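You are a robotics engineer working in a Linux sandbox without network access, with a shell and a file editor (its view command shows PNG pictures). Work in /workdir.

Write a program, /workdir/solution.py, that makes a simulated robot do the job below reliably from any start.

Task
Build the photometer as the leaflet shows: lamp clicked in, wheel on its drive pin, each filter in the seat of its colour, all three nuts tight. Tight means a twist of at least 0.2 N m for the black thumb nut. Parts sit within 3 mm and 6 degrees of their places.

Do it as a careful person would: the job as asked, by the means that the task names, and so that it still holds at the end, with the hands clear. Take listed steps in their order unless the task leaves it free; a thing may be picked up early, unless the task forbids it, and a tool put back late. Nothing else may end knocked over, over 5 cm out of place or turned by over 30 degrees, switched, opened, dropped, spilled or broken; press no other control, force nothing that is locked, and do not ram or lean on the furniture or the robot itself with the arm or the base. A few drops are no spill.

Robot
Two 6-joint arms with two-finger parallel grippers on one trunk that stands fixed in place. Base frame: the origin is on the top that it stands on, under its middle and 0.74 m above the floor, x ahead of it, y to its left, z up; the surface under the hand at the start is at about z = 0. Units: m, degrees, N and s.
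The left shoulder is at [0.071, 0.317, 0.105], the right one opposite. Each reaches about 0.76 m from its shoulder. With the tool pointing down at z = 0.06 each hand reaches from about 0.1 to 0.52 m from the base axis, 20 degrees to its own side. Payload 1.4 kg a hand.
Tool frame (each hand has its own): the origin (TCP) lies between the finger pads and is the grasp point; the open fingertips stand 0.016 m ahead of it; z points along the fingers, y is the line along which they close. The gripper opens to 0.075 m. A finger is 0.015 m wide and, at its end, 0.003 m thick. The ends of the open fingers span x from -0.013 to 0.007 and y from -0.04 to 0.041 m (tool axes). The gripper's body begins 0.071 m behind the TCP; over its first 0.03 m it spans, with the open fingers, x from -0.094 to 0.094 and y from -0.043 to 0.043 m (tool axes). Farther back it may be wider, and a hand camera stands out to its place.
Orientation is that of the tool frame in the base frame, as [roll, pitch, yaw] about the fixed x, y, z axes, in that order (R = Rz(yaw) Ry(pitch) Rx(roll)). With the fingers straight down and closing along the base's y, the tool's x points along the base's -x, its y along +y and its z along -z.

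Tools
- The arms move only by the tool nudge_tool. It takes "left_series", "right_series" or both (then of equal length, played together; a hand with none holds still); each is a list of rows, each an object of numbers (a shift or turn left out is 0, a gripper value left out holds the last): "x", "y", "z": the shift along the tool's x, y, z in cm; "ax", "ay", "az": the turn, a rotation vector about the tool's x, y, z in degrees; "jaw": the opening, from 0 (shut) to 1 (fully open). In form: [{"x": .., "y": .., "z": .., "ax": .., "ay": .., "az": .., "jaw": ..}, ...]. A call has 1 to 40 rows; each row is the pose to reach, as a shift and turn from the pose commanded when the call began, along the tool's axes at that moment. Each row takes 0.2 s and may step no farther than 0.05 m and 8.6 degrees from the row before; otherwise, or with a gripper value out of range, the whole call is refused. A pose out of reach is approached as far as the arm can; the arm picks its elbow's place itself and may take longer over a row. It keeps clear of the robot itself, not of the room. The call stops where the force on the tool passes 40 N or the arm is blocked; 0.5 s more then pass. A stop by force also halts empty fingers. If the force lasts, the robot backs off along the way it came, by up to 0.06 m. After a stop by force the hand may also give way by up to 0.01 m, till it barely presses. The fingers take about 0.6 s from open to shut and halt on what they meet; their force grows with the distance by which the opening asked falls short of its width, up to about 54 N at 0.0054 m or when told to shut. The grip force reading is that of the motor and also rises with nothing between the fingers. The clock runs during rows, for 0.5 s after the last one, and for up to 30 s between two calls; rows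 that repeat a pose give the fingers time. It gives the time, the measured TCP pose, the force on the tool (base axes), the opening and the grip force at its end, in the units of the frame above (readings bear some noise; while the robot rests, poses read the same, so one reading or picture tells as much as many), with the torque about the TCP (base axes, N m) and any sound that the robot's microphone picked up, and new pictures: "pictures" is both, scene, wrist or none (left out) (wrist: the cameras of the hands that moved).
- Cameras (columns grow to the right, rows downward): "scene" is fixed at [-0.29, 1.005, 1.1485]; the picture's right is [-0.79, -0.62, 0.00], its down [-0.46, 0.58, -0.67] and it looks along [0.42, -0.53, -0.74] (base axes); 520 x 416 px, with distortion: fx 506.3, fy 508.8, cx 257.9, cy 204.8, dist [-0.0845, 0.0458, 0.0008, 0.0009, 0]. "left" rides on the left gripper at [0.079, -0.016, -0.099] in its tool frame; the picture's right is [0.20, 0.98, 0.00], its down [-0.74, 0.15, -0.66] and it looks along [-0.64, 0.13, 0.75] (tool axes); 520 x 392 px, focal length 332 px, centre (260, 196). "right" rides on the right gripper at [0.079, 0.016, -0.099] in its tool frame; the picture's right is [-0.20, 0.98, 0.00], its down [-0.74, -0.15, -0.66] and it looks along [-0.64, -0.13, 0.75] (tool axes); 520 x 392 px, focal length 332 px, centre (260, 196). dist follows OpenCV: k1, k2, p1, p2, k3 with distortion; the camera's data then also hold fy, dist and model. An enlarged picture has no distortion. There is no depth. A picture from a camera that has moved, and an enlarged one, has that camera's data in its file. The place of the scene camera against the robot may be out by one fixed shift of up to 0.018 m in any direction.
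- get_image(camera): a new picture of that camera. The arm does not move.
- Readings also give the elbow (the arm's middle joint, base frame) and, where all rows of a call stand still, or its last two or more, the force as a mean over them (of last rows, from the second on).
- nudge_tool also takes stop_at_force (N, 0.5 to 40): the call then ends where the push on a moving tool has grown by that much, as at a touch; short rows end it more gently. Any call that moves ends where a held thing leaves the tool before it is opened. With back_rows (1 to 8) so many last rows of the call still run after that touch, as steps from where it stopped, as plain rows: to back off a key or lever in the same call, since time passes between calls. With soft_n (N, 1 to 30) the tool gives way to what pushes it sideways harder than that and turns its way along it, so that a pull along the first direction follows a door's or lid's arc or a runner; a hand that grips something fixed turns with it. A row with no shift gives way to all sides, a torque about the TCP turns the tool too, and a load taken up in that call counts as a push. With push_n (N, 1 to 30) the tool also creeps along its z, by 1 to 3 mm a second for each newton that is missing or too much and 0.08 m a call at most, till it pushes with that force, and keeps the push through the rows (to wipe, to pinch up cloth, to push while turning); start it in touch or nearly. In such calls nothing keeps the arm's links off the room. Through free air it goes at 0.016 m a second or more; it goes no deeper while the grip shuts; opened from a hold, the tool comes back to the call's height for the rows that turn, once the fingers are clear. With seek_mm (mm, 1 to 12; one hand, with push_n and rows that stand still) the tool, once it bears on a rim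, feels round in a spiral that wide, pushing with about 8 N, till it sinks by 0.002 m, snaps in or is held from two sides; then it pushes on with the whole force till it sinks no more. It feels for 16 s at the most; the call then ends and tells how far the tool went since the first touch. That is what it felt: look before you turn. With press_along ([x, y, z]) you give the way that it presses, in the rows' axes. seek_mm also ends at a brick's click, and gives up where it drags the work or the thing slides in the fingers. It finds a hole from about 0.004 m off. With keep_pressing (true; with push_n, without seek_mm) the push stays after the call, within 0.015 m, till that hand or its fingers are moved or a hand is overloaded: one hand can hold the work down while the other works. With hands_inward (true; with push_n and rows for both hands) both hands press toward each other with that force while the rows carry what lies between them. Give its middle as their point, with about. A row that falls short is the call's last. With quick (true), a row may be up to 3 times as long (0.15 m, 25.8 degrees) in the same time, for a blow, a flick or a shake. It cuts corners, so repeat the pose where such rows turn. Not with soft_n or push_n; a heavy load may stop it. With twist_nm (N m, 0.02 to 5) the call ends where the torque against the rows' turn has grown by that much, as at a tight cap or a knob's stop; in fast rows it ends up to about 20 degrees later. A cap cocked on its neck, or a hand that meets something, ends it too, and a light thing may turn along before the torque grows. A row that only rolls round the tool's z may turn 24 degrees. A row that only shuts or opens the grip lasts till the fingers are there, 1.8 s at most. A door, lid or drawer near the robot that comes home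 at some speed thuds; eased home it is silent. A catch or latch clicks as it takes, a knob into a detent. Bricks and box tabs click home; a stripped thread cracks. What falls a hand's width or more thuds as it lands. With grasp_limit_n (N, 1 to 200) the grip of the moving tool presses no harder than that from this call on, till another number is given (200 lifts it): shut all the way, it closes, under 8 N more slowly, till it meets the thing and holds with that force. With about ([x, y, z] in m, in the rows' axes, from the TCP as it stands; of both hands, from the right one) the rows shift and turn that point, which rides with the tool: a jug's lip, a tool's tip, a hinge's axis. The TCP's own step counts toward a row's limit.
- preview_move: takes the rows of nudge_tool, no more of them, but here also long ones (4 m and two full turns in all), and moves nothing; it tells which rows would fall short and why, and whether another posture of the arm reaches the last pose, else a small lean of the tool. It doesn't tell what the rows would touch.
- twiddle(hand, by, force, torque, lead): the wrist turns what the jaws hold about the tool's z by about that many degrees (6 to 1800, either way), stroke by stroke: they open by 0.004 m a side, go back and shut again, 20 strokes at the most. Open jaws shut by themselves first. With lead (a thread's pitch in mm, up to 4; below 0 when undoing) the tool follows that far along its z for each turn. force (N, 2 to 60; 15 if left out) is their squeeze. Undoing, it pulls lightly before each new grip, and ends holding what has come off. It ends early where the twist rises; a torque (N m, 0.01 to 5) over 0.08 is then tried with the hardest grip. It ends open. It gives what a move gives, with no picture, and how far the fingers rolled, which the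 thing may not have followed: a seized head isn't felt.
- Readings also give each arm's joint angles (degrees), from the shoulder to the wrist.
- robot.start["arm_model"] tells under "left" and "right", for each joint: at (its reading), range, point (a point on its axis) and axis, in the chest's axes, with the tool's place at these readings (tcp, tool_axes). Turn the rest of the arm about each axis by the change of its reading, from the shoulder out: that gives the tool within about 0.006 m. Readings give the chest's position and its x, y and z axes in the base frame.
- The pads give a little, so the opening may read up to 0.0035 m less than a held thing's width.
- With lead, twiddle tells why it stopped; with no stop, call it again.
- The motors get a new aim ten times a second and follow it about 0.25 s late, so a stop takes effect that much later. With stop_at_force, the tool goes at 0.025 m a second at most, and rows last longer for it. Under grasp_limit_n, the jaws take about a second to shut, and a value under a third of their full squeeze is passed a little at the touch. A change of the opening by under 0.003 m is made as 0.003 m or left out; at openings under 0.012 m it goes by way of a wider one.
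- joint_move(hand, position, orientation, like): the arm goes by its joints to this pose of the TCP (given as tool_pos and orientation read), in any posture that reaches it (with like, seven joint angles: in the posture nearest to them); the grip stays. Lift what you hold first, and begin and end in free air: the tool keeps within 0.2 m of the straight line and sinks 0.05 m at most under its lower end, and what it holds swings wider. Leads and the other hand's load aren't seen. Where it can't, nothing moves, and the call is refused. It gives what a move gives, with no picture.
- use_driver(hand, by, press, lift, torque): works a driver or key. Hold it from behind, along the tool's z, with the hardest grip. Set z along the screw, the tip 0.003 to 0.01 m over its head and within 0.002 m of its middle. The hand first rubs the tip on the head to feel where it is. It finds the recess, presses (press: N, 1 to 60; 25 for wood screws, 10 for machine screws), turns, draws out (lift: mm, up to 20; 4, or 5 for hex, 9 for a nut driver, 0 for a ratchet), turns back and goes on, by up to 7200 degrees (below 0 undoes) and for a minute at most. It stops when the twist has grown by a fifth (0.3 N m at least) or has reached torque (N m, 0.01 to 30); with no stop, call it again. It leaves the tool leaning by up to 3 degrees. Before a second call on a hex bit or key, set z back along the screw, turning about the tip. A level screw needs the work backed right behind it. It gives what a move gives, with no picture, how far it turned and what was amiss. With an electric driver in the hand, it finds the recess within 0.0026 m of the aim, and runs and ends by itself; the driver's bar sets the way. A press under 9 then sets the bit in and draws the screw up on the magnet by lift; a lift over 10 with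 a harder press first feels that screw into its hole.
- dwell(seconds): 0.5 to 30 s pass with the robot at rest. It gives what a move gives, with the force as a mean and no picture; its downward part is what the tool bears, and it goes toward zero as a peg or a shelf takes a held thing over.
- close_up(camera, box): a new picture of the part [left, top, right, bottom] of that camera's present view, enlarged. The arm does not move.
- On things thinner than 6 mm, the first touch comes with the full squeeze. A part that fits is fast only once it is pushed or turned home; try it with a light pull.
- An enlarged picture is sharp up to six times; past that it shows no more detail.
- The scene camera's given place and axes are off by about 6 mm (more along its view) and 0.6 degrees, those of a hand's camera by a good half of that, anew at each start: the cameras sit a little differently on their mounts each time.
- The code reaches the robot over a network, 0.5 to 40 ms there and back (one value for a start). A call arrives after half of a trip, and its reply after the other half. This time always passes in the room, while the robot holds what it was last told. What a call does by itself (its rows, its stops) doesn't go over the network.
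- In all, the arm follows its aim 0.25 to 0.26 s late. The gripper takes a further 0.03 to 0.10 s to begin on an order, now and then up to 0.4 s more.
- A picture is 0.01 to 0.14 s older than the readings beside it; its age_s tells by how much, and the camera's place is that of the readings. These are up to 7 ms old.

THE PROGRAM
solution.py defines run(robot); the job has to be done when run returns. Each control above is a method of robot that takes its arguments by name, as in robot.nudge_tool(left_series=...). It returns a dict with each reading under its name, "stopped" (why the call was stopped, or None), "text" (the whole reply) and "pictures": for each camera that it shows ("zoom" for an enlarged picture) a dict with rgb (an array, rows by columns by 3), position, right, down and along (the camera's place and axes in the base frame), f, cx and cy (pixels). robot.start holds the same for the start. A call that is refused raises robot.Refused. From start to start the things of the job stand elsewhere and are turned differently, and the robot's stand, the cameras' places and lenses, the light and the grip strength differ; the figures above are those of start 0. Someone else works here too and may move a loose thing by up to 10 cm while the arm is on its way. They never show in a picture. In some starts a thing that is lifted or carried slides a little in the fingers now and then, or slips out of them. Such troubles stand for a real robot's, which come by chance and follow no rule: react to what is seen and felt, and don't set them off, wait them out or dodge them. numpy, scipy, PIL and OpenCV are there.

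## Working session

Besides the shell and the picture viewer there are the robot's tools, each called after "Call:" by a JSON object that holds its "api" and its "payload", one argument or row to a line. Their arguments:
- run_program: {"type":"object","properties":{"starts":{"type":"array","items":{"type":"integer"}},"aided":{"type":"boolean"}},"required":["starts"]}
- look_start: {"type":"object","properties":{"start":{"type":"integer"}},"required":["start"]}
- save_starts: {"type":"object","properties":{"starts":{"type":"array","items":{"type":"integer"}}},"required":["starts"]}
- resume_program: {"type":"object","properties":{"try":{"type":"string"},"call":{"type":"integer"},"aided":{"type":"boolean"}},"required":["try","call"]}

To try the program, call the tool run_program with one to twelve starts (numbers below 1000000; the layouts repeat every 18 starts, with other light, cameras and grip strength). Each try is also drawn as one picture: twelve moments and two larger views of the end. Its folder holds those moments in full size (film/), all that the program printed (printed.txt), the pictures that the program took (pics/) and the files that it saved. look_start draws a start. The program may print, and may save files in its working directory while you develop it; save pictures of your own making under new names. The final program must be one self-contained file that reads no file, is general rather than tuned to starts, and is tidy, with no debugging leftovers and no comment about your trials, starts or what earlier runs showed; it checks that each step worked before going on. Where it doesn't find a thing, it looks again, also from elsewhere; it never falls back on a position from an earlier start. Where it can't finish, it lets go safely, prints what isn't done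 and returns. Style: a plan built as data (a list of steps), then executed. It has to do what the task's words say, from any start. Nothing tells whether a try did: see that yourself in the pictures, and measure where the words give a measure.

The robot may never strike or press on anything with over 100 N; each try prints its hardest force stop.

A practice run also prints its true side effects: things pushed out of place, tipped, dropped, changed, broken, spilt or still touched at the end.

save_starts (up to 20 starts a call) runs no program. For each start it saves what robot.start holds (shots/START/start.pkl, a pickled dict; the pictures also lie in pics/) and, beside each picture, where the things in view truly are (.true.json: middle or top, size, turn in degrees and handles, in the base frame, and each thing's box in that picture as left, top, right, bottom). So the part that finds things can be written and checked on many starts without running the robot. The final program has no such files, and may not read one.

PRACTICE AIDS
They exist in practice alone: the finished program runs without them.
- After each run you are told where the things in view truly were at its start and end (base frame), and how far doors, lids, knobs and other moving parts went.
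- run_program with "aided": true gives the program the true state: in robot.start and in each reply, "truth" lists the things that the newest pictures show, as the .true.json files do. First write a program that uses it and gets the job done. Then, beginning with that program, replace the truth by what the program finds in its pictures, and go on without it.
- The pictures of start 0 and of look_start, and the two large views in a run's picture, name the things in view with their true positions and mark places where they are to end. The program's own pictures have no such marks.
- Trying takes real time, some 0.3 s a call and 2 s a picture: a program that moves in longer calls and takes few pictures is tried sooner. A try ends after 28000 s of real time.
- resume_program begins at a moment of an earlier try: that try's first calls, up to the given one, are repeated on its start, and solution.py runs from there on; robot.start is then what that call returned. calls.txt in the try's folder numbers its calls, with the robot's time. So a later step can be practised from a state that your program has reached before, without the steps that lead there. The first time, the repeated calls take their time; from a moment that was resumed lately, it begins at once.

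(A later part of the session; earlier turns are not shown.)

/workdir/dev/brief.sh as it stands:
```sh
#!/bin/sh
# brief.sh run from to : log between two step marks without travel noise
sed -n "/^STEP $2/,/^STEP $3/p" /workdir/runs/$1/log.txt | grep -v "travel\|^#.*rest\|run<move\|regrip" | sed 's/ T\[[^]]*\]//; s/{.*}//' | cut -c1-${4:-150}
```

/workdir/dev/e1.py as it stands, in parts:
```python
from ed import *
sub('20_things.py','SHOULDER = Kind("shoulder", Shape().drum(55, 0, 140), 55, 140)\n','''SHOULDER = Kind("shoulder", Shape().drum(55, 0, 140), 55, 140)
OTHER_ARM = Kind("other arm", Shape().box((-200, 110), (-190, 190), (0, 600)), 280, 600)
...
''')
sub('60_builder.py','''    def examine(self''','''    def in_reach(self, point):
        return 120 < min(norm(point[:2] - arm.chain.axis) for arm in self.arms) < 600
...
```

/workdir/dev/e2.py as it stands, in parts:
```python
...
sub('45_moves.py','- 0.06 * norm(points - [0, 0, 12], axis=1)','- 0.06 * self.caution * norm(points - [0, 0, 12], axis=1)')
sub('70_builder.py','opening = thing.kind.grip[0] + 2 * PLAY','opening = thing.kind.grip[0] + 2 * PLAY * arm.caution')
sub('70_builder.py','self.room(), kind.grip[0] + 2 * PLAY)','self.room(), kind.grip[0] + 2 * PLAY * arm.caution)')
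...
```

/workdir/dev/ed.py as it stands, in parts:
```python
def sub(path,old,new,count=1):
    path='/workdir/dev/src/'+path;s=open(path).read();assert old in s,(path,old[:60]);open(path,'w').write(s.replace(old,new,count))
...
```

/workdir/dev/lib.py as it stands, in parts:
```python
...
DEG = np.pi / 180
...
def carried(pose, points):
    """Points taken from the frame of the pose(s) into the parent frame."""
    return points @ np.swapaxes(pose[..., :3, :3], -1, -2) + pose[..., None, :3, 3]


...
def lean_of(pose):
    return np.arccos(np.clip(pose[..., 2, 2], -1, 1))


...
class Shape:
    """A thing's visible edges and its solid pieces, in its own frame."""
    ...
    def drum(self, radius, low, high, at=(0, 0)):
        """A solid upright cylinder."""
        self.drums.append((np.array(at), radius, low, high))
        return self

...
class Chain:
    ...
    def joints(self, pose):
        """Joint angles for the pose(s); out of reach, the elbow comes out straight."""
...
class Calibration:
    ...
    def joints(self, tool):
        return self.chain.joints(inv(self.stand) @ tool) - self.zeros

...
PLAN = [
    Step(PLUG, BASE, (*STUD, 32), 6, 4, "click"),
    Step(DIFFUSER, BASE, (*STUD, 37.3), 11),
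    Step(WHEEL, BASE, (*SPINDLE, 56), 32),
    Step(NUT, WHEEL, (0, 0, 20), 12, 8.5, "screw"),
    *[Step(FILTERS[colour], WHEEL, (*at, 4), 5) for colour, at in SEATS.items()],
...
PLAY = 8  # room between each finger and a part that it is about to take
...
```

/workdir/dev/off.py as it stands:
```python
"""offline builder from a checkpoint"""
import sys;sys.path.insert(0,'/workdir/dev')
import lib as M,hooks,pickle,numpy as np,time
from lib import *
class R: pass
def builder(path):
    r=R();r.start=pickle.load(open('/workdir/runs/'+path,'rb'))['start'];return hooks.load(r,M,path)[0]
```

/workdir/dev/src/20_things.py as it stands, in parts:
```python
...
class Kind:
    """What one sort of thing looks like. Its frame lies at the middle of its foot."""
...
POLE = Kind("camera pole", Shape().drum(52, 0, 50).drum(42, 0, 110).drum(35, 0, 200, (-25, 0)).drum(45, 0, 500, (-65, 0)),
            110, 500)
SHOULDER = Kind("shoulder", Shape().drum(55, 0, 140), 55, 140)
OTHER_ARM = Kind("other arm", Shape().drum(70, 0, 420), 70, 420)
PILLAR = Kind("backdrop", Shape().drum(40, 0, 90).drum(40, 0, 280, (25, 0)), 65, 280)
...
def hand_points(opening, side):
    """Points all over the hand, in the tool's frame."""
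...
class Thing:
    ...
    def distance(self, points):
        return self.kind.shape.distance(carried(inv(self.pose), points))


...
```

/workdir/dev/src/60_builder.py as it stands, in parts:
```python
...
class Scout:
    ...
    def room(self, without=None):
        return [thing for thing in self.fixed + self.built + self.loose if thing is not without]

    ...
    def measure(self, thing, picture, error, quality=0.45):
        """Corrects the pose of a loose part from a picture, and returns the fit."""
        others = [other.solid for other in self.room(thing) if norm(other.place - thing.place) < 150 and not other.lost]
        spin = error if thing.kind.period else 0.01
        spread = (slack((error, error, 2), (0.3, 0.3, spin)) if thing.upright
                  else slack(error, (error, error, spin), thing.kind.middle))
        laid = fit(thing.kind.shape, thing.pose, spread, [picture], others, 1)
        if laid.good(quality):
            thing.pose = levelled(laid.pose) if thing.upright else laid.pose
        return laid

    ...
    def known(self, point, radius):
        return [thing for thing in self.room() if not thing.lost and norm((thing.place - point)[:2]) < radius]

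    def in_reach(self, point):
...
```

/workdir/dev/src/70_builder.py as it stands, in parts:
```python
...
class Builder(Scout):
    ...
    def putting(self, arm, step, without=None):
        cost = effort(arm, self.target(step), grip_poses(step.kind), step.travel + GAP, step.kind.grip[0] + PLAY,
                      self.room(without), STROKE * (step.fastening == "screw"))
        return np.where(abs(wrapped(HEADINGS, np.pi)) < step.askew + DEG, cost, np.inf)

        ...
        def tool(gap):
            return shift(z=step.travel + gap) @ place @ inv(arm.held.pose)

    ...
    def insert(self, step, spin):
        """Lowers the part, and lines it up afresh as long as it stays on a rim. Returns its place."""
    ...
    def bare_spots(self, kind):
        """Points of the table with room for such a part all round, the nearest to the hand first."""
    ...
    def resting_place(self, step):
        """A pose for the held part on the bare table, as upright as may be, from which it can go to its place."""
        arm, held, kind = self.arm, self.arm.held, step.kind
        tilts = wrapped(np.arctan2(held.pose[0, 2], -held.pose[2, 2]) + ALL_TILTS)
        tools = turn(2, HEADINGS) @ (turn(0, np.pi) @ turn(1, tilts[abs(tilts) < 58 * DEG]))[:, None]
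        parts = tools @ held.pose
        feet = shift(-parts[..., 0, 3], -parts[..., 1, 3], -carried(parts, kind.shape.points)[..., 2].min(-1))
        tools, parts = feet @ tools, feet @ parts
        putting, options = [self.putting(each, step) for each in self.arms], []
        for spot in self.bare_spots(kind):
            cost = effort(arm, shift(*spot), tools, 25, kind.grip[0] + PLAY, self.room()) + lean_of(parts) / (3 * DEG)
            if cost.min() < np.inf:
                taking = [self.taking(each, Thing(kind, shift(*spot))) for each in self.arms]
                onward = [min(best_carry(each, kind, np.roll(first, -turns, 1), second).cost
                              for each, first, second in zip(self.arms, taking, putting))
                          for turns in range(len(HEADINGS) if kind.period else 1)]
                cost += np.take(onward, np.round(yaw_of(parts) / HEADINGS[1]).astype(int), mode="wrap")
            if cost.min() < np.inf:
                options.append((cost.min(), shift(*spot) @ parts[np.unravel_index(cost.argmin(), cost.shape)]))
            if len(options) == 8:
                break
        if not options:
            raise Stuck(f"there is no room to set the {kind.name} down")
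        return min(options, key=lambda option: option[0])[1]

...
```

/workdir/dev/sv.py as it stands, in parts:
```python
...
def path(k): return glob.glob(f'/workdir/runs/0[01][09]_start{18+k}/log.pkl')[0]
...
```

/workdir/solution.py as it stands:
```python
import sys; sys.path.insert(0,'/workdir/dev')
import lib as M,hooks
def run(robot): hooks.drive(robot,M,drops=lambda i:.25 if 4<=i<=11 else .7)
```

```bash
cd /workdir/dev; cat ed.py; cat h1.py; cat build.sh; cat t18.py | head -80; cat hooks.py
```

```text
def sub(path,old,new,count=1):
    path='/workdir/dev/src/'+path;s=open(path).read();assert old in s,(path,old[:60]);open(path,'w').write(s.replace(old,new,count))
def between(path,a,b,new):
    path='/workdir/dev/src/'+path;s=open(path).read();i=s.index(a);j=s.index(b,i) if b else len(s);open(path,'w').write(s[:i]+new+s[j:])
from off import *
for run,ck,spot in (('035_start83','13_3',(180,150)),('035_start83','13_6',(180,140)),('035_start84','13_3',(210,-360))):
    b=builder(f'{run}/ck/{ck}.pkl');a=b.arm
    step=PLAN[int(ck.split('_')[0])]
    T=a.aim;a.reply=dict(a.reply,**{a.side+'_tool_pos':T[:3,3]/1000,a.side+'_orientation':Rotation.from_matrix(T[:3,:3]).as_euler('xyz',degrees=True),a.side+'_opening':.017})
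    S=b.bare_spots(step.kind);S=S[np.argsort(norm(S[:,:2]-spot,axis=1))[:1]];b.bare_spots=lambda k:S
    p=b.resting_place(step);tool=p@inv(a.held.pose);q=a.calibration.joints(tool);H=carried(tool,hand_points(25,a.side))
    wrist=(tool@shift(*-a.chain.tip))[:3,3];pit=a.chain.pitches(q)
    sh=[t for t in b.fixed if t.kind is SHOULDER][a.side=='right']
    print(run,ck,a.side,tool[:3,3].round(),(q/DEG).round(),'tilt',round(180-lean_of(tool)/DEG),'gap',sh.distance(H).min().round(),H[sh.distance(H).argmin()].round(),'low',H[:,2].min().round(),'wrist',wrist.round(),norm(wrist[:2]-a.chain.axis).round(),'lean',round(lean_of(p)/DEG))
    print('  pole',b.fixed[0].distance(H).min(),b.fixed[0].distance(wrist[None]))
#!/bin/sh
cat /workdir/dev/src/*.py > /workdir/dev/lib.py
import sys
from t10 import *
class R: pass
def fake_play(self,joints,opening=None,touching=False,**o):
    T=self.chain.pose(np.array(joints));self.path=self.calibration.tool(np.array(joints));self.lim=joint_room(np.array(joints)).min()/DEG;T=T[-1]
    self.reply=dict(self.reply,**{self.side+'_tool_pos':T[:3,3]/1000,self.side+'_orientation':Rotation.from_matrix(T[:3,:3]).as_euler('xyz',degrees=True)},stopped=None)
    if opening is not None: self.reply[self.side+'_opening']=np.ravel(opening)[-1]/1000
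    return True
Arm.play=fake_play
for k in map(int,sys.argv[1:]):
    st,S,base,things=scene(k);r=R();r.start=st;b=Builder(r);t=time.time()
    for h in('left','right'):
        P=[s['pic'] for s in S if s['h']==h];g=table_grey(P)
        for p in P:p.grey=g
    loose=[Thing(kk,levelled(T)) for kk,T in things];pl=[l for l in loose if l.kind is PLUG][0];sp=[l for l in loose if l.kind is SPACER];df=[l for l in loose if l.kind is DIFFUSER][0]
    u=min(((s.place-df.place) for s in sp),key=norm)
    b.loose=[l for l in loose if l.kind is not NUT]+[Thing(NUT,shift(*(pl.place+u*i))) for i in(1,2,3)]
    b.built=[Thing(BASE,base)];b.bare=bare_table([s['pic'] for s in S]);bd=backdrop(b.bare,b.loose);b.fixed+=bd;line=f'{k:2} wall{len(bd)}:{min([x.place[0]-45 for x in bd]):.0f}'
    for a in b.arms: a.play([a.posture(*PARKED)])
    for step in PLAN:
      line+=f' {step.kind.name[:3]}'
      try:
        for tr in range(3):
            th,c=b.choose(step);b.take_turn(c.arm);a=c.arm;line+=f":{a.side[0]}{np.arcsin(c.grip[2,0])/-DEG:.0f}"
            a.travel(a.raised(th.pose@c.grip,60),b.room(),step.kind.grip[0]+16)
            a.play([a.calibration.joints(th.pose@c.grip)],step.kind.grip[0]-1.5);a.held=Thing(step.kind,inv(c.grip));b.loose.remove(th)
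            if c.spin is None:
                p=b.resting_place(step);a.convey(shift(z=12)@p,b.room());line+=f'@{p[0,3]:.0f},{p[1,3]:.0f}';a.held=None;b.loose.append(Thing(step.kind,levelled(p)));a.play([a.raised(a.tool,50)])
            else:
                T=b.target(step)@turn(2,c.spin);a.convey(shift(z=step.travel+GAP)@T,b.room());P=a.path@a.held.pose
                line+=f'z{np.median(P[:,2,3]):.0f}'+(f'L{lean_of(P).max()/DEG:.0f}' if lean_of(P).max()>5*DEG else '');a.held=None;b.built.append(Thing(step.kind,T));a.play([a.raised(T@c.grip,step.kind.height-step.kind.grip[1]+8)],40);break
      except (Trouble,Stuck) as e:
        line+=f'!!{e}';b.arm.held=None;b.built.append(Thing(step.kind,b.target(step)));b.arm.play([b.arm.posture(*PARKED)])
    print(line,f'{time.time()-t:.0f}s',flush=True)
"""development hooks: log calls, fits and overlays"""
import numpy as np,time,os,pickle,cv2,inspect,re
np.set_printoptions(precision=1,suppress=True,linewidth=200)
class Dev:
    def __init__(s,robot,M,overlays=True):
        s.r=robot;s.M=M;s.Refused=robot.Refused;s.start=robot.start;s.f=open('log.txt','w',buffering=1);s.n=0;s.t=0;s.k=0;s.t0=time.time();s.truth={};s.calls=[];os.makedirs('ov',exist_ok=True);s.keep(robot.start)
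        fit0=M.fit;names={id(k.shape):k.name for k in [M.BASE]+[st.kind for st in M.PLAN]}
        def fit(shape,guess,spread,pictures,others=(),margin=2.0):
            F=fit0(shape,guess,spread,pictures,others,margin);who=inspect.stack(0)[1].function
            if who not in('sightings','find_base','add_fingers','matched') or (who=='find_base' and F.quality>.6):
                d=M.twist_of(M.inv(guess)@F.pose);d[:3]=F.pose[:3,3]-guess[:3,3];d[3:]/=M.DEG;s.k+=1
                s.say(f'  fit{s.k} {who} {names.get(id(shape),'guide')} q{F.quality:.2f} n{F.count} at{F.pose[:3,3]} d{d}')
                if overlays and who!='find_base':
                    ims=[]
                    for p in pictures:
                        im=p.data['rgb'].copy()
                        for x,y in M.Outline(p,shape,F.pose,others,margin).pixels: cv2.circle(im,(int(round(x)),int(round(y))),1,(255,0,255),-1)
                        ims.append(cv2.resize(im,(520,392)))
                    cv2.imwrite(f'ov/{s.k}.jpg',np.hstack(ims)[...,::-1]);pickle.dump((names.get(id(shape)),guess,spread,[(p.eye,p.hand[1],p.hand[0].blocks,p.grey,dict(p.data,rgb=cv2.imencode('.png',p.data['rgb'])[1])) for p in pictures],[(names.get(id(a)),b) for a,b in others],margin),open(f'ov/{s.k}.pkl','wb'))
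            return F
        M.fit=fit
        rec0=M.recognised
        def recognised(kind,pictures,guesses,known):
            t=time.time();F=rec0(kind,pictures,guesses,known);s.k+=1
            s.say(f'  rec{s.k} {kind.name} {len(pictures)}p q{F.quality:.2f} n{F.count:.0f} lead{(guesses[0]@kind.middle)[:3,3]} mid{(F.pose@kind.middle)[:3,3]} lean{M.lean_of(F.pose)/M.DEG:.0f} {time.time()-t:.0f}s')
            ims=[]
            for p in pictures:
                im=p.data['rgb'].copy()
                for x,y in M.Outline(p,kind.shape,F.pose,[k.solid for k in known],1).pixels: cv2.circle(im,(int(round(x)),int(round(y))),1,(255,0,255),-1)
                ims.append(cv2.resize(im,(520,392)))
            cv2.imwrite(f'ov/{s.k}.jpg',np.hstack(ims)[...,::-1])
            pickle.dump((kind.name,[(p.eye,p.hand[1],p.hand[0].blocks,p.grey,dict(p.data,rgb=cv2.imencode('.png',p.data['rgb'])[1])) for p in pictures],guesses,[(k.kind.name,k.pose) for k in known]),open(f'ov/{s.k}.rec','wb'))
            return F
        M.recognised=recognised
    def say(s,*a): print(*a,file=s.f)
    def keep(s,o):
        for t in o.get('truth') or []: s.truth[t['name'],tuple(t['centre'])]=t
    def __getattr__(s,n):
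        f=getattr(s.r,n)
        def g(**k):
            o=f(**k);s.n+=1;s.t=o.get('time_s',s.t);s.last=o;s.keep(o);who=[x.function for x in inspect.stack(0)[1:4]]
            h=k.get('hand') or ('left' if 'left_series' in k else 'right' if 'right_series' in k else None)
            if h:
                rows=k.get(h+'_series');ex={a:b for a,b in k.items() if 'series' not in a and a!='hand'}
                odd=[l for l in o["text"].split("\n") if l and ("of reach" in l or not re.match(r"(left|right|chest |time_s|truth)",l.strip()))]
                s.say(f"#{s.n} {s.t:.0f}s {h[0]} {'<'.join(w for w in who if w!='play')} {len(rows) if rows else n} p{1000*np.array(o[h+'_tool_pos'])} F{np.array(o[h+'_wrist_force'])} T{np.round(o[h+'_ft_torque'],2).tolist()} o{1000*o[h+'_opening']:.1f}",ex or '',*[l[:300] for l in odd])
            return o
        return g

def names(M): return {k.name:k for k in [M.BASE,M.POLE,M.SHOULDER,M.PILLAR]+[st.kind for st in M.PLAN]}
def save(r,b,tag,extra=None):
    pk=lambda L:[(t.kind.name,t.pose,t.lost,t.tumbled) for t in L]
    st=dict(n=r.n,start=r.start,arms=[(a.calibration,a.grey,a.aim,a.held and (a.held.kind.name,a.held.pose),a.snapped) for a in b.arms],
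        arm=b.arms.index(b.arm),bare=b.bare,extra=extra,**{n:pk(getattr(b,n)) for n in('built','loose','fixed','misses')})
    os.makedirs('ck',exist_ok=True);pickle.dump(st,open(f'ck/{tag}.pkl','wb'));r.say(f'== checkpoint {tag} call {r.n} t={r.t:.0f} wall={time.time()-r.t0:.0f}')
def load(r,M,path):
    st=pickle.load(open('/workdir/runs/'+path,'rb'));now=r.start;r.start=st['start'];r.n=st['n'];b=M.Builder(r);K=names(M)
    for a,(c,g,aim,h,sn) in zip(b.arms,st['arms']):
        a.calibration,a.chain,a.grey,a.aim,a.reply,a.snapped=c,c.chain,g,aim,now,sn;a.held=h and M.Thing(K[h[0]],h[1])
    for n in('built','loose','fixed','misses'): setattr(b,n,[M.Thing(K[k],*rest) for k,*rest in st[n]])
    b.arm=b.arms[st['arm']];b.bare=st['bare']
    return b,st['extra']
def sabotage(r,M,chance,seed,once=True):
    '''let go of the part somewhere on its carry'''
    rng=np.random.default_rng(seed);run0=M.Arm.run;done={}
    def run(a,joints,opening=None):
        st=inspect.stack(0);key=getattr(r,'step',None)
        if a.held and st[1].function=='convey' and st[2].function=='attempt' and key not in done:
            done[key]=1
            if rng.random()<(chance(key) if callable(chance) else chance):
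                n=int(rng.integers(3,len(joints)));w=a.opening
                a.play(list(joints[:n]),[0]*(n-1)+[w+12]);a.play([a.joints],0)
                r.say('SABOTAGE',a.held.kind.name,n,len(joints),(a.tool@a.held.pose)[:3,3]);raise M.Trouble('dropped on purpose')
        return run0(a,joints,opening)
    M.Arm.run=run
def drive(robot,M,resume=None,until=99,overlays=True,drops=0,prepare=None):
    """M.run with logging and checkpoints"""
    import traceback,sys
    r=Dev(robot,M,overlays);B0=M.Builder;att0=B0.attempt;count={};first=0
    if resume:
        b,first=load(r,M,resume);b.get_bearings=lambda:True;prepare and prepare(b);M.Builder=lambda robot:b
    if drops: sabotage(r,M,drops,int(time.time()*1e3)%100000)
    plan=list(M.PLAN);M.PLAN[:]=plan[first:] if resume else plan
    def attempt(b,step):
        i=plan.index(step);k=count[i]=count.get(i,-1)+1
        r.step=i
        if i>=until: return True
        save(r,b,f'{i}_{k}',i);r.say('STEP',i,k,step.kind.name)
        try: return att0(b,step)
        except Exception as e:
            where='<'.join(f.name for f in traceback.extract_tb(sys.exc_info()[2])[:0:-1]);r.say('!!',i,k,repr(e),where);print(f'[{i}.{k} call {r.n} {where}]',end=' ');raise
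    B0.attempt=attempt
    try: M.run(r)
    finally: print(f't={r.t:.0f} wall={time.time()-r.t0:.0f} calls={r.n}')
```

```bash
cd /workdir/dev; ./brief.sh 035_start81 "0 0" "1 0" 170 | head -90
```

```text
STEP 0 0 lamp plug
#99 177s l run<run 39 p[293.1 507.2 314.8] F[-1.  -0.9 -3.1] o75.0 
#100 184s r run<run 35 p[ 247.  -304.9   98.1] F[ 0.6 -0.9  1.4] o33.4 
  fit32 measure lamp plug q0.93 n103 at[ 260.9 -299.6    3.6] d[-0.7  0.6  0.9 -0.1  0.   0. ]
  fit33 measure lamp plug q0.99 n103 at[ 260.9 -300.1    4.7] d[-0.  -0.4  1.2 -0.3 -0.   0. ]
#104 187s r run<run 6 p[ 253.  -305.8   45.1] F[-1.4  0.7  1.5] o33.4 
#105 188s r run<run 2 p[ 252.2 -304.7   39.6] F[2.5 0.2 0.8] o33.4 
  fit34 measure lamp plug q0.96 n104 at[ 261.3 -299.6    4.7] d[ 0.4  0.5 -0.1 -0.2 -0.1  0. ]
#107 190s r run<run 4 p[ 254.  -305.2   27.5] F[0.4 0.1 1.7] o33.4 
#108 191s r run<run 2 p[ 252.6 -304.7   22.8] F[-1.5 -0.7  0.1] o33.4 
#109 192s r set_fingers<take 1 p[ 252.6 -305.1   22.4] F[2.6 0.9 0.1] o16.9 
#110 199s r run<convey 27 p[ 338.5 -123.3   89.7] F[-1.2 -1.6  1. ] o29.0 
#111 200s r run<convey 1 p[ 338.8 -123.7   89.7] F[-1.  -0.6 -0.4] o0.0 
SABOTAGE lamp plug 27 31 [ 344.5 -110.    73.2]
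!! 0 0 Trouble('dropped on purpose') run<convey<attempt
== checkpoint 0_1 call 111 t=200 wall=241
STEP 0 1 lamp plug
#112 201s r let_go<attempt 1 p[ 338.5 -123.4   89.6] F[2.  0.4 1.3] o0.0 
#113 202s r set_fingers<let_go 1 p[ 338.8 -123.4   89.5] F[-3.8 -1.2 -1.4] o26.0 
#114 204s r run<run 6 p[ 339.2 -123.4  107.6] F[-0.9  0.2 -2. ] o26.0 
#115 211s r run<run 32 p[ 330.7 -128.4  165. ] F[3.2 1.6 2.2] o74.6 
  rec35 lamp plug 1p q0.87 n45 lead[ 340.4 -108.3   42. ] mid[ 329.6 -119.5   40.8] lean0 1s
#119 217s r run<run 18 p[217.8 -55.7 225.7] F[ 1.  -0.6 -0.1] o74.6 
  rec36 lamp plug 2p q0.80 n81 lead[ 340.4 -108.3   42. ] mid[ 329.5 -119.7   40.6] lean0 3s
#123 225s r run<run 16 p[ 379.5 -156.6  234.5] F[ 2.2 -0.5  2.5] o74.6 
  rec37 lamp plug 3p q0.84 n108 lead[ 340.4 -108.3   42. ] mid[ 329.5 -120.2   40.4] lean0 5s
#127 235s r run<run 6 p[ 324.2 -128.7  125.7] F[-3.7 -1.4 -1.6] o33.7 
  fit38 measure lamp plug q0.92 n84 at[ 328.  -120.8   30.1] d[-1.5 -0.5 -2.3 -0.  -0.   0. ]
  fit39 measure lamp plug q0.96 n86 at[ 328.3 -120.3   32.2] d[ 0.3  0.5  2.1 -0.  -0.2  0. ]
#131 238s r run<run 6 p[ 322.2 -133.5   72. ] F[-2.5 -0.3  0.9] o33.7 
#132 239s r run<run 2 p[ 322.7 -133.2   66.7] F[-0.5 -0.4  1.4] o33.7 
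  fit40 measure lamp plug q0.96 n86 at[ 329.1 -121.8   31.9] d[ 0.8 -1.4 -0.3  0.1 -0.1 -0. ]
#134 240s r run<run 4 p[ 322.8 -135.4   53.6] F[0.6 2.3 2.2] o33.7 
#135 241s r run<run 2 p[ 323.4 -135.1   48.9] F[-0.4  0.7  1.5] o33.7 
#136 243s r set_fingers<take 1 p[ 326.6 -134.1   48.3] F[ 3.  -0.4  4.3] o16.7 
#137 246s r run<run 11 p[ 332.6 -123.4   68.5] F[ 0.6 -0.5  2.7] o16.7 
#138 246s r run<run 2 p[ 334.2 -123.4   67.9] F[-4.4 -1.1 -0.8] o16.7 
  fit41 line_up lamp plug q0.93 n66 at[ 339.6 -109.7   51.1] d[ 0.1 -0.1 -0.  -0.1 -0.4  0.1]
  fit42 see_guide guide q0.80 n285 at[338.8 -90.3  -0.2] d[-0.9  0.  -0.2  0.2 -0.   0.1]
#141 248s r run<run 2 p[ 335.1 -121.2   64.9] F[ 1.3 -0.4  0.9] o16.7 
  fit43 line_up lamp plug q0.92 n67 at[ 340.5 -107.4   48.1] d[ 0.  -0.  -0.   0.  -0.1  0. ]
  fit44 see_guide guide q0.85 n268 at[337.9 -90.1  -1.3] d[-1.8  0.2 -1.3  0.1 -0.1  0.2]
#144 249s r run<run 3 p[ 333.4 -122.3   59.7] F[ 0.9 -0.3  0.6] o16.7 
#145 250s r run<run 2 p[ 332.9 -123.1   58.1] F[1.4 0.9 0.2] o16.7 
#146 251s r lower<insert 4 p[ 333.3 -121.3   53.3] F[ 0.1 -3.5  9.3] o16.7 
  fit45 line_up lamp plug q0.91 n67 at[ 338.9 -107.5   36.6] d[ 0.   0.   0.1  0.1 -0.1  0. ]
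  fit46 see_guide guide q0.77 n241 at[338.  -89.9  -1. ] d[-1.7  0.4 -1.  -0.1 -0.1  0.2]
#149 252s r click<attempt 1 p[ 333.1 -120.7   51. ] F[-1.6 -4.3 11.5] o16.7 
#150 253s r click<attempt 1 p[ 333.1 -120.6   50.2] F[-0.5 -5.6 13.6] o16.7 
#151 254s r click<attempt 1 p[ 332.8 -119.8   49.2] F[ 1.7 -5.8 14.6] o16.7 
#152 254s r click<attempt 1 p[ 332.7 -119.7   47.1] F[ 0.7 -7.7 13.4] o16.7  heard: snap
#153 255s r click<attempt 2 p[ 333.2 -119.7   47.8] F[-1.7 -5.2  4.1] o16.7 
#154 256s r let_go<attempt 1 p[ 333.3 -119.9   47.9] F[ 1.2 -2.   4.4] o16.7 
#155 257s r set_fingers<let_go 1 p[ 333.7 -119.7   47.4] F[ 0.6 -0.5  1.3] o26.6 
#156 258s r run<run 6 p[ 334.6 -118.9   63.9] F[ 0.6 -0.9 -2.2] o26.6 
#157 259s r set_fingers<check 1 p[ 334.9 -119.3   64.7] F[ 2.7  0.6 -0.1] o39.6 
  fit47 see_guide guide q0.84 n284 at[338.9 -90.5   0.1] d[-0.8 -0.2  0.1  0.2 -0.1  0. ]
  fit48 check lamp plug q0.97 n100 at[ 339.6 -108.4   33.2] d[ 0.1  0.   1.  -3.8 -2.  -0. ]
!! 0 1 Trouble('the lamp plug is not in its place') check<attempt
== checkpoint 0_2 call 159 t=259 wall=322
STEP 0 2 lamp plug
#160 267s r run<run 32 p[ 332.7 -128.3  163.6] F[2.9 2.3 1.8] o74.8 
  rec49 lamp plug 1p q0.89 n45 lead[ 340.4 -108.3   42. ] mid[ 340.5 -106.9   41.4] lean5 1s
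#164 273s r run<run 18 p[218.5 -55.  227.6] F[ 0.1 -3.3 -3.7] o74.8 
  rec50 lamp plug 2p q0.88 n83 lead[ 340.4 -108.3   42. ] mid[ 340.4 -106.8   41. ] lean4 3s
#168 280s r run<run 16 p[ 377.9 -154.3  234.1] F[-0.5  0.   0.1] o74.8 
  rec51 lamp plug 3p q0.87 n120 lead[ 340.4 -108.3   42. ] mid[ 340.4 -107.    40.9] lean5 4s
#172 289s r run<run 7 p[ 341.8 -118.7  130.5] F[-0.8  0.2  1.4] o33.9 
  fit52 measure lamp plug q0.94 n86 at[ 338.  -107.4   32.2] d[-2.6  0.2 -0.7  0.  -0.1  0. ]
  fit53 measure lamp plug q0.84 n100 at[ 338.2 -107.1   33.4] d[ 0.1  0.2  1.2  0.3 -0.3 -0. ]
#176 292s r run<run 6 p[ 331.9 -123.6   73.8] F[-0.4  0.   1.5] o33.9 
#177 293s r run<run 2 p[ 333.5 -121.1   68.8] F[-0.2  0.1  2.6] o33.9 
  fit54 measure lamp plug q0.79 n101 at[ 338.4 -106.5   33.6] d[ 0.2  0.7  0.3  0.  -0.2  0. ]
#179 294s r run<run 4 p[ 332.4 -122.6   55.2] F[2.3 1.2 0.8] o33.9 
#180 295s r run<run 2 p[ 333.5 -121.7   52.9] F[-3.1 -1.6  0.2] o33.9 
#181 296s r set_fingers<take 1 p[ 334.3 -121.4   52.2] F[1.8 0.  1.3] o16.7 
  fit55 line_up lamp plug q0.92 n62 at[ 339.5 -108.4   32.8] d[ 0.9 -2.1 -0.8  1.5 -3.8  0. ]
  fit56 see_guide guide q0.86 n242 at[338.8 -90.5  -0.4] d[-0.9 -0.2 -0.4  0.1 -0.1  0. ]
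#184 297s r click<attempt 2 p[ 335.1 -122.1   51.8] F[-0.9 -1.4  3.8] o16.7 
#185 298s r let_go<attempt 1 p[ 335.3 -122.1   52. ] F[-5.4 -1.3  1.6] o16.7 
#186 299s r set_fingers<let_go 1 p[ 335.3 -122.1   51.5] F[-4.  -1.9  0. ] o25.7 
#187 301s r run<run 5 p[ 336.7 -121.2   69. ] F[ 0.2 -0.6 -1.8] o25.7 
#188 302s r set_fingers<check 1 p[ 336.8 -121.2   69.4] F[ 2.3  0.1 -1.2] o39.8 
  fit57 see_guide guide q0.82 n284 at[338.3 -90.5   0.1] d[-1.5 -0.2  0.1  0.1 -0.1  0. ]
  fit58 check lamp plug q0.96 n100 at[ 338.9 -108.2   33.1] d[-0.   0.1  1.  -1.3 -1.  -0. ]
== checkpoint 1_0 call 190 t=302 wall=379
STEP 1 0 diffuser
```

```bash
cd /workdir/dev; cp -r src src_v4; cat > /tmp/e.py <<'E'
import sys; sys.path.insert(0,'/workdir/dev')
from ed import *
sub('60_builder.py','''        others = [other.solid for other in self.room(thing) if norm(other.place - thing.place) < 150 and not other.lost]
''','''        others = [other.solid for other in self.known(thing.place, 150) if other is not thing]
''')
sub('60_builder.py','''        return [thing for thing in self.room() if not thing.lost and norm((thing.place - point)[:2]) < radius]
''','''        """The things that are known to be about that near to the point."""
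        return [thing for thing in self.room()
                if not thing.lost and norm((thing.place - point)[:2]) < radius + thing.kind.radius / 2]
''')
sub('20_things.py','''OTHER_ARM = ''','''KEEP_OUT = Kind("room round the robot's body", Shape().drum(115, 0, 300), 115, 300)
OTHER_ARM = ''')
sub('70_builder.py','''        putting, options = [self.putting(each, step) for each in self.arms], []
''','''        putting, options = [self.putting(each, step) for each in self.arms], []
        things = self.room() + [Thing(KEEP_OUT, thing.pose) for thing in self.fixed if thing.kind in (POLE, SHOULDER)]
''')
sub('70_builder.py','''kind.grip[0] + PLAY, self.room()) + lean_of(parts)''','''kind.grip[0] + PLAY, things) + lean_of(parts)''')
E
python /tmp/e.py; sh build.sh; cat > h2.py <<'E'
from off import *
for run,ck in (('035_start83','13_3'),('035_start83','13_6'),('035_start84','13_3')):
    b=builder(f'{run}/ck/{ck}.pkl');a=b.arm
    step=PLAN[int(ck.split('_')[0])]
    T=a.aim;a.reply=dict(a.reply,**{a.side+'_tool_pos':T[:3,3]/1000,a.side+'_orientation':Rotation.from_matrix(T[:3,:3]).as_euler('xyz',degrees=True),a.side+'_opening':.017})
    p=b.resting_place(step);tool=p@inv(a.held.pose);q=a.calibration.joints(tool);H=carried(tool,hand_points(25,a.side))
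    sh=[t for t in b.fixed if t.kind is SHOULDER][a.side=='right']
    print(run,ck,a.side,tool[:3,3].round(),(q/DEG).round(),'tilt',round(180-lean_of(tool)/DEG),'gap',sh.distance(H).min().round(),'lean',round(lean_of(p)/DEG),'pole',b.fixed[0].distance(H).min(), len(b.bare_spots(step.kind)))
E
python h2.py; timeout 550 python t18.py 0 1 2 3 4 5 6 7 8 | cut -c1-330
```

```text
035_start83 13_3 left [334.  22.  44.] [-67.  34.  98.  54. -41.  81.] tilt 45 gap 280.0 lean 20 pole 121.93734034024922 189
035_start83 13_6 left [326.  17.  44.] [-68.  34.  97.  55. -41.  79.] tilt 45 gap 280.0 lean 5 pole 115.53107541331332 189
035_start84 13_3 right [ 211. -428.   45.] [-10.  -9. 139.  66.  49. 106.] tilt 50 gap 87.0 lean 10 pole 326.3298267810508 142
 0 wall26:575 lam:l-0z49 dif:l-0z48 whe:l5z61 thu:l-0z55 red:l-0z41 ora:l10z35 yel:l-0z25 gre:l-5z31 tea:l5z33 blu:l5z45 pur:l5z38 whi:l-0z46 spa:l15z26 spa:l20z38 bri:r35z50 thu:l5z34 thu:l-0z25 via:l30z25 hoo:l15z25 40s
 1 wall35:560 lam:r-5z49 dif:r-10z44 whe:l15z70 thu:r-0z52 red:r-0z88 ora:r15z51 yel:l-10z25 gre:l10z69 tea:l10z33 blu:l-5z32 pur:l-5z58 whi:l15z77 spa:r15z41 spa:r10z36 bri:r10z77 thu:r10z25 thu:r5z25 via:r10z26 hoo:r20z78 50s
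 2 wall27:545 lam:l-5z49 dif:r-10z44 whe:l5z56 thu:l20z53 red:l5z79 ora:l-0z29 yel:l-0z25 gre:l-5z43 tea:l5z36 blu:l-0z33 pur:l5z32 whi:l10z73 spa:r25z46 spa:r15z34 bri:r-10z26 thu:r20z26 thu:r10z25 via:r20z90 hoo:l20z25 40s
 3 wall21:560 lam:l-5z40 dif:l-5z49 whe:l5z65 thu:l5z43 red:l-0z58 ora:l10z35 yel:l-0z26 gre:l-5z38 tea:l5z33 blu:l5z50 pur:l5z40 whi:l-0z54 spa:l10z25 spa:l10z31 bri:l30z25 thu:l10z25 thu:l5z25 via:l40z25 hoo:l25z25 37s
 4 wall22:580 lam:r-5z45 dif:r-10z46 whe:l10z58 thu:r10z47 red:l10z79 ora:l-0z36 yel:l-5z25 gre:l-10z49 tea:l5z33 blu:l-5z33 pur:l5z51 whi:l10z68 spa:r-15z25 spa:r10z34 bri:r20z68 thu:r15z25 thu:r5z26 via:r15z44 hoo:l25z25 36s
 5 wall37:570 lam:r-5z48 dif:r-5z34 whe:r20z101 thu:r-0z32 red:r5z79 ora:r10z48 yel:l-10z25 gre:l-10z53 tea:l-5z36 blu:l-5z28 pur:l-5z26 whi:r10z55 spa:r15z36 spa:r10z29 bri:r10z60 thu:r10z25 thu:r5z25 via:r15z25 hoo:l35z25 50s
 6 wall32:505 lam:l-5z49 dif:l-0z33 whe:l5z68 thu:l-5z55 red:l-0z64 ora:l10z35 yel:l-5z25 gre:l-5z30 tea:l-5z25 blu:l5z30 pur:l5z29 whi:l-0z60 spa:l15z50 spa:l10z25 bri:l20z114 thu:l5z32 thu:l5z26 via:l10z53 hoo:l15z41 46s
 7 wall33:520 lam:r-10z45 dif:r-10z47 whe:l5z50 thu:r10z49 red:l5z79 ora:l-0z36 yel:l-5z25 gre:l-10z38 tea:l5z32 blu:l-5z55 pur:l-5z44 whi:l-0z66 spa:r15z26 spa:r10z44 bri:r15z104 thu:r10z30 thu:r5z31 via:r15z89 hoo:l20z25 50s
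 8 wall26:535 lam:r-5z49 dif:r-5z49 whe:r5z88 thu:r-5z55 red:r-0z66 ora:r10z36 yel:r-0z27 gre:r-5z36 tea:r-5z36 blu:r5z44 pur:r5z38 whi:r10z48 spa:r10z42 spa:r10z33 bri:r-0z53 thu:r5z31 thu:r5z29 via:r-30z25 hoo:r20z28 39s
```

```bash
cd /workdir/dev; timeout 550 python t18.py 9 10 11 12 13 14 15 16 17 | cut -c1-330
```

```text
 9 wall23:545 lam:r-5z48 dif:r-5z45 whe:l-10z39L6 thu:r5z46 red:r-5z86L6 ora:r20z46 yel:l-15z25 gre:l-10z53 tea:l10z35 blu:l-5z30 pur:l-5z47 whi:l15z68 spa:r15z25 spa:r10z32 bri:r10z53 thu:r10z25 thu:r5z26 via:r-10z25 hoo:l35z25 37s
10 wall27:565 lam:r-5z48 dif:r-5z49 whe:r-10z70 thu:r-0z58 red:r-0z64 ora:r10z53 yel:r-0z36 gre:r-0z48 tea:r-0z25 blu:r5z49 pur:r5z34 whi:r10z62 spa:r10z26 spa:r10z42 bri:r-10z52 thu:r5z25 thu:r5z42 via:r10z25 hoo:r40z25 41s
11 wall25:565 lam:l-0z49 dif:l-10z44 whe:l5z59 thu:l-0z47 red:l-0z49 ora:l10z36 yel:l-0z25 gre:l-5z36 tea:l5z29 blu:l5z44 pur:l5z35 whi:l-0z67 spa:l10z25 spa:l10z49 bri:l10z92 thu:l5z25 thu:l-0z34 via:r40z25 hoo:l20z25 44s
12 wall31:525 lam:r-5z49 dif:r-5z49 whe:l15z52 thu:r-0z49 red:r-5z86L6 ora:r20z37 yel:l-10z25 gre:l-10z46 tea:l10z34 blu:l-5z59 pur:l-5z43 whi:l15z67 spa:r15z25 spa:r10z45 bri:r20z25 thu:r10z25 thu:r5z36 via:r10z25 hoo:l35z25 43s
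13 wall18:555 lam:l-0z44 dif:l-10z48 whe:l35@420,-40:l-5z74 thu:l-0z47 red:l-0z78 ora:l10z36 yel:l-0z27 gre:l-5z44 tea:l-5z36 blu:l5z59 pur:l5z47 whi:l10z58 spa:l10z25 spa:l10z31 bri:l20z118 thu:l5z25 thu:l5z30 via:r-5@390,-100:l20z25 hoo:l15z74 54s
14 wall29:545 lam:r-5z48 dif:r-5z47 whe:l15z101 thu:r-0z38 red:r-5z93L6 ora:r15z51 yel:l-15z25 gre:l-5z45 tea:l10z36 blu:l-5z35 pur:l-5z58 whi:l15z73 spa:r15z25 spa:r10z34 bri:r-5z74 thu:r10z25 thu:r5z26 via:r15z25 hoo:l-35z44 42s
15 wall26:570 lam:r-5z42 dif:r-10z43 whe:l10z39 thu:r10z42 red:l10z70 ora:l10z33 yel:l-5z26 gre:l-10z35 tea:l5z32 blu:l-5z32 pur:l5z47 whi:l10z62 spa:r-20z25L8 spa:r10z25 bri:r15z26 thu:r15z25 thu:r5z27 via:r15z36 hoo:l25z107 38s
16 wall23:565 lam:l-5z49 dif:l-5z49 whe:l5z97 thu:l-5z49 red:l-0z48 ora:l10z36 yel:l-0z25 gre:l-5z36 tea:l5z29 blu:l5z51 pur:l5z38 whi:l-0z60 spa:l15z26 spa:l10z39 bri:l-0z96 thu:l10z25 thu:l5z32 via:l10z45 hoo:l20z103 38s
17 wall25:530 lam:l-5z49 dif:l-5z47 whe:l5z76 thu:l-5z49 red:l-0z53 ora:l10z34 yel:l-0z25 gre:l-5z36 tea:l5z34 blu:l5z52 pur:l5z41 whi:l-0z64 spa:l15z26 spa:l-15z25 bri:l-15z52 thu:l10z25 thu:l15z25 via:l-10z123L14 hoo:l15z25 38s
```

```bash
cd /workdir; cp dev/lib.py solution.py; python -m pyflakes solution.py 2>&1 | head; awk 'length>120' solution.py | wc -l; awk '{ if (length>m) m=length } END {print m}' solution.py
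```

```text
python3.13: No module named pyflakes
20
131
```

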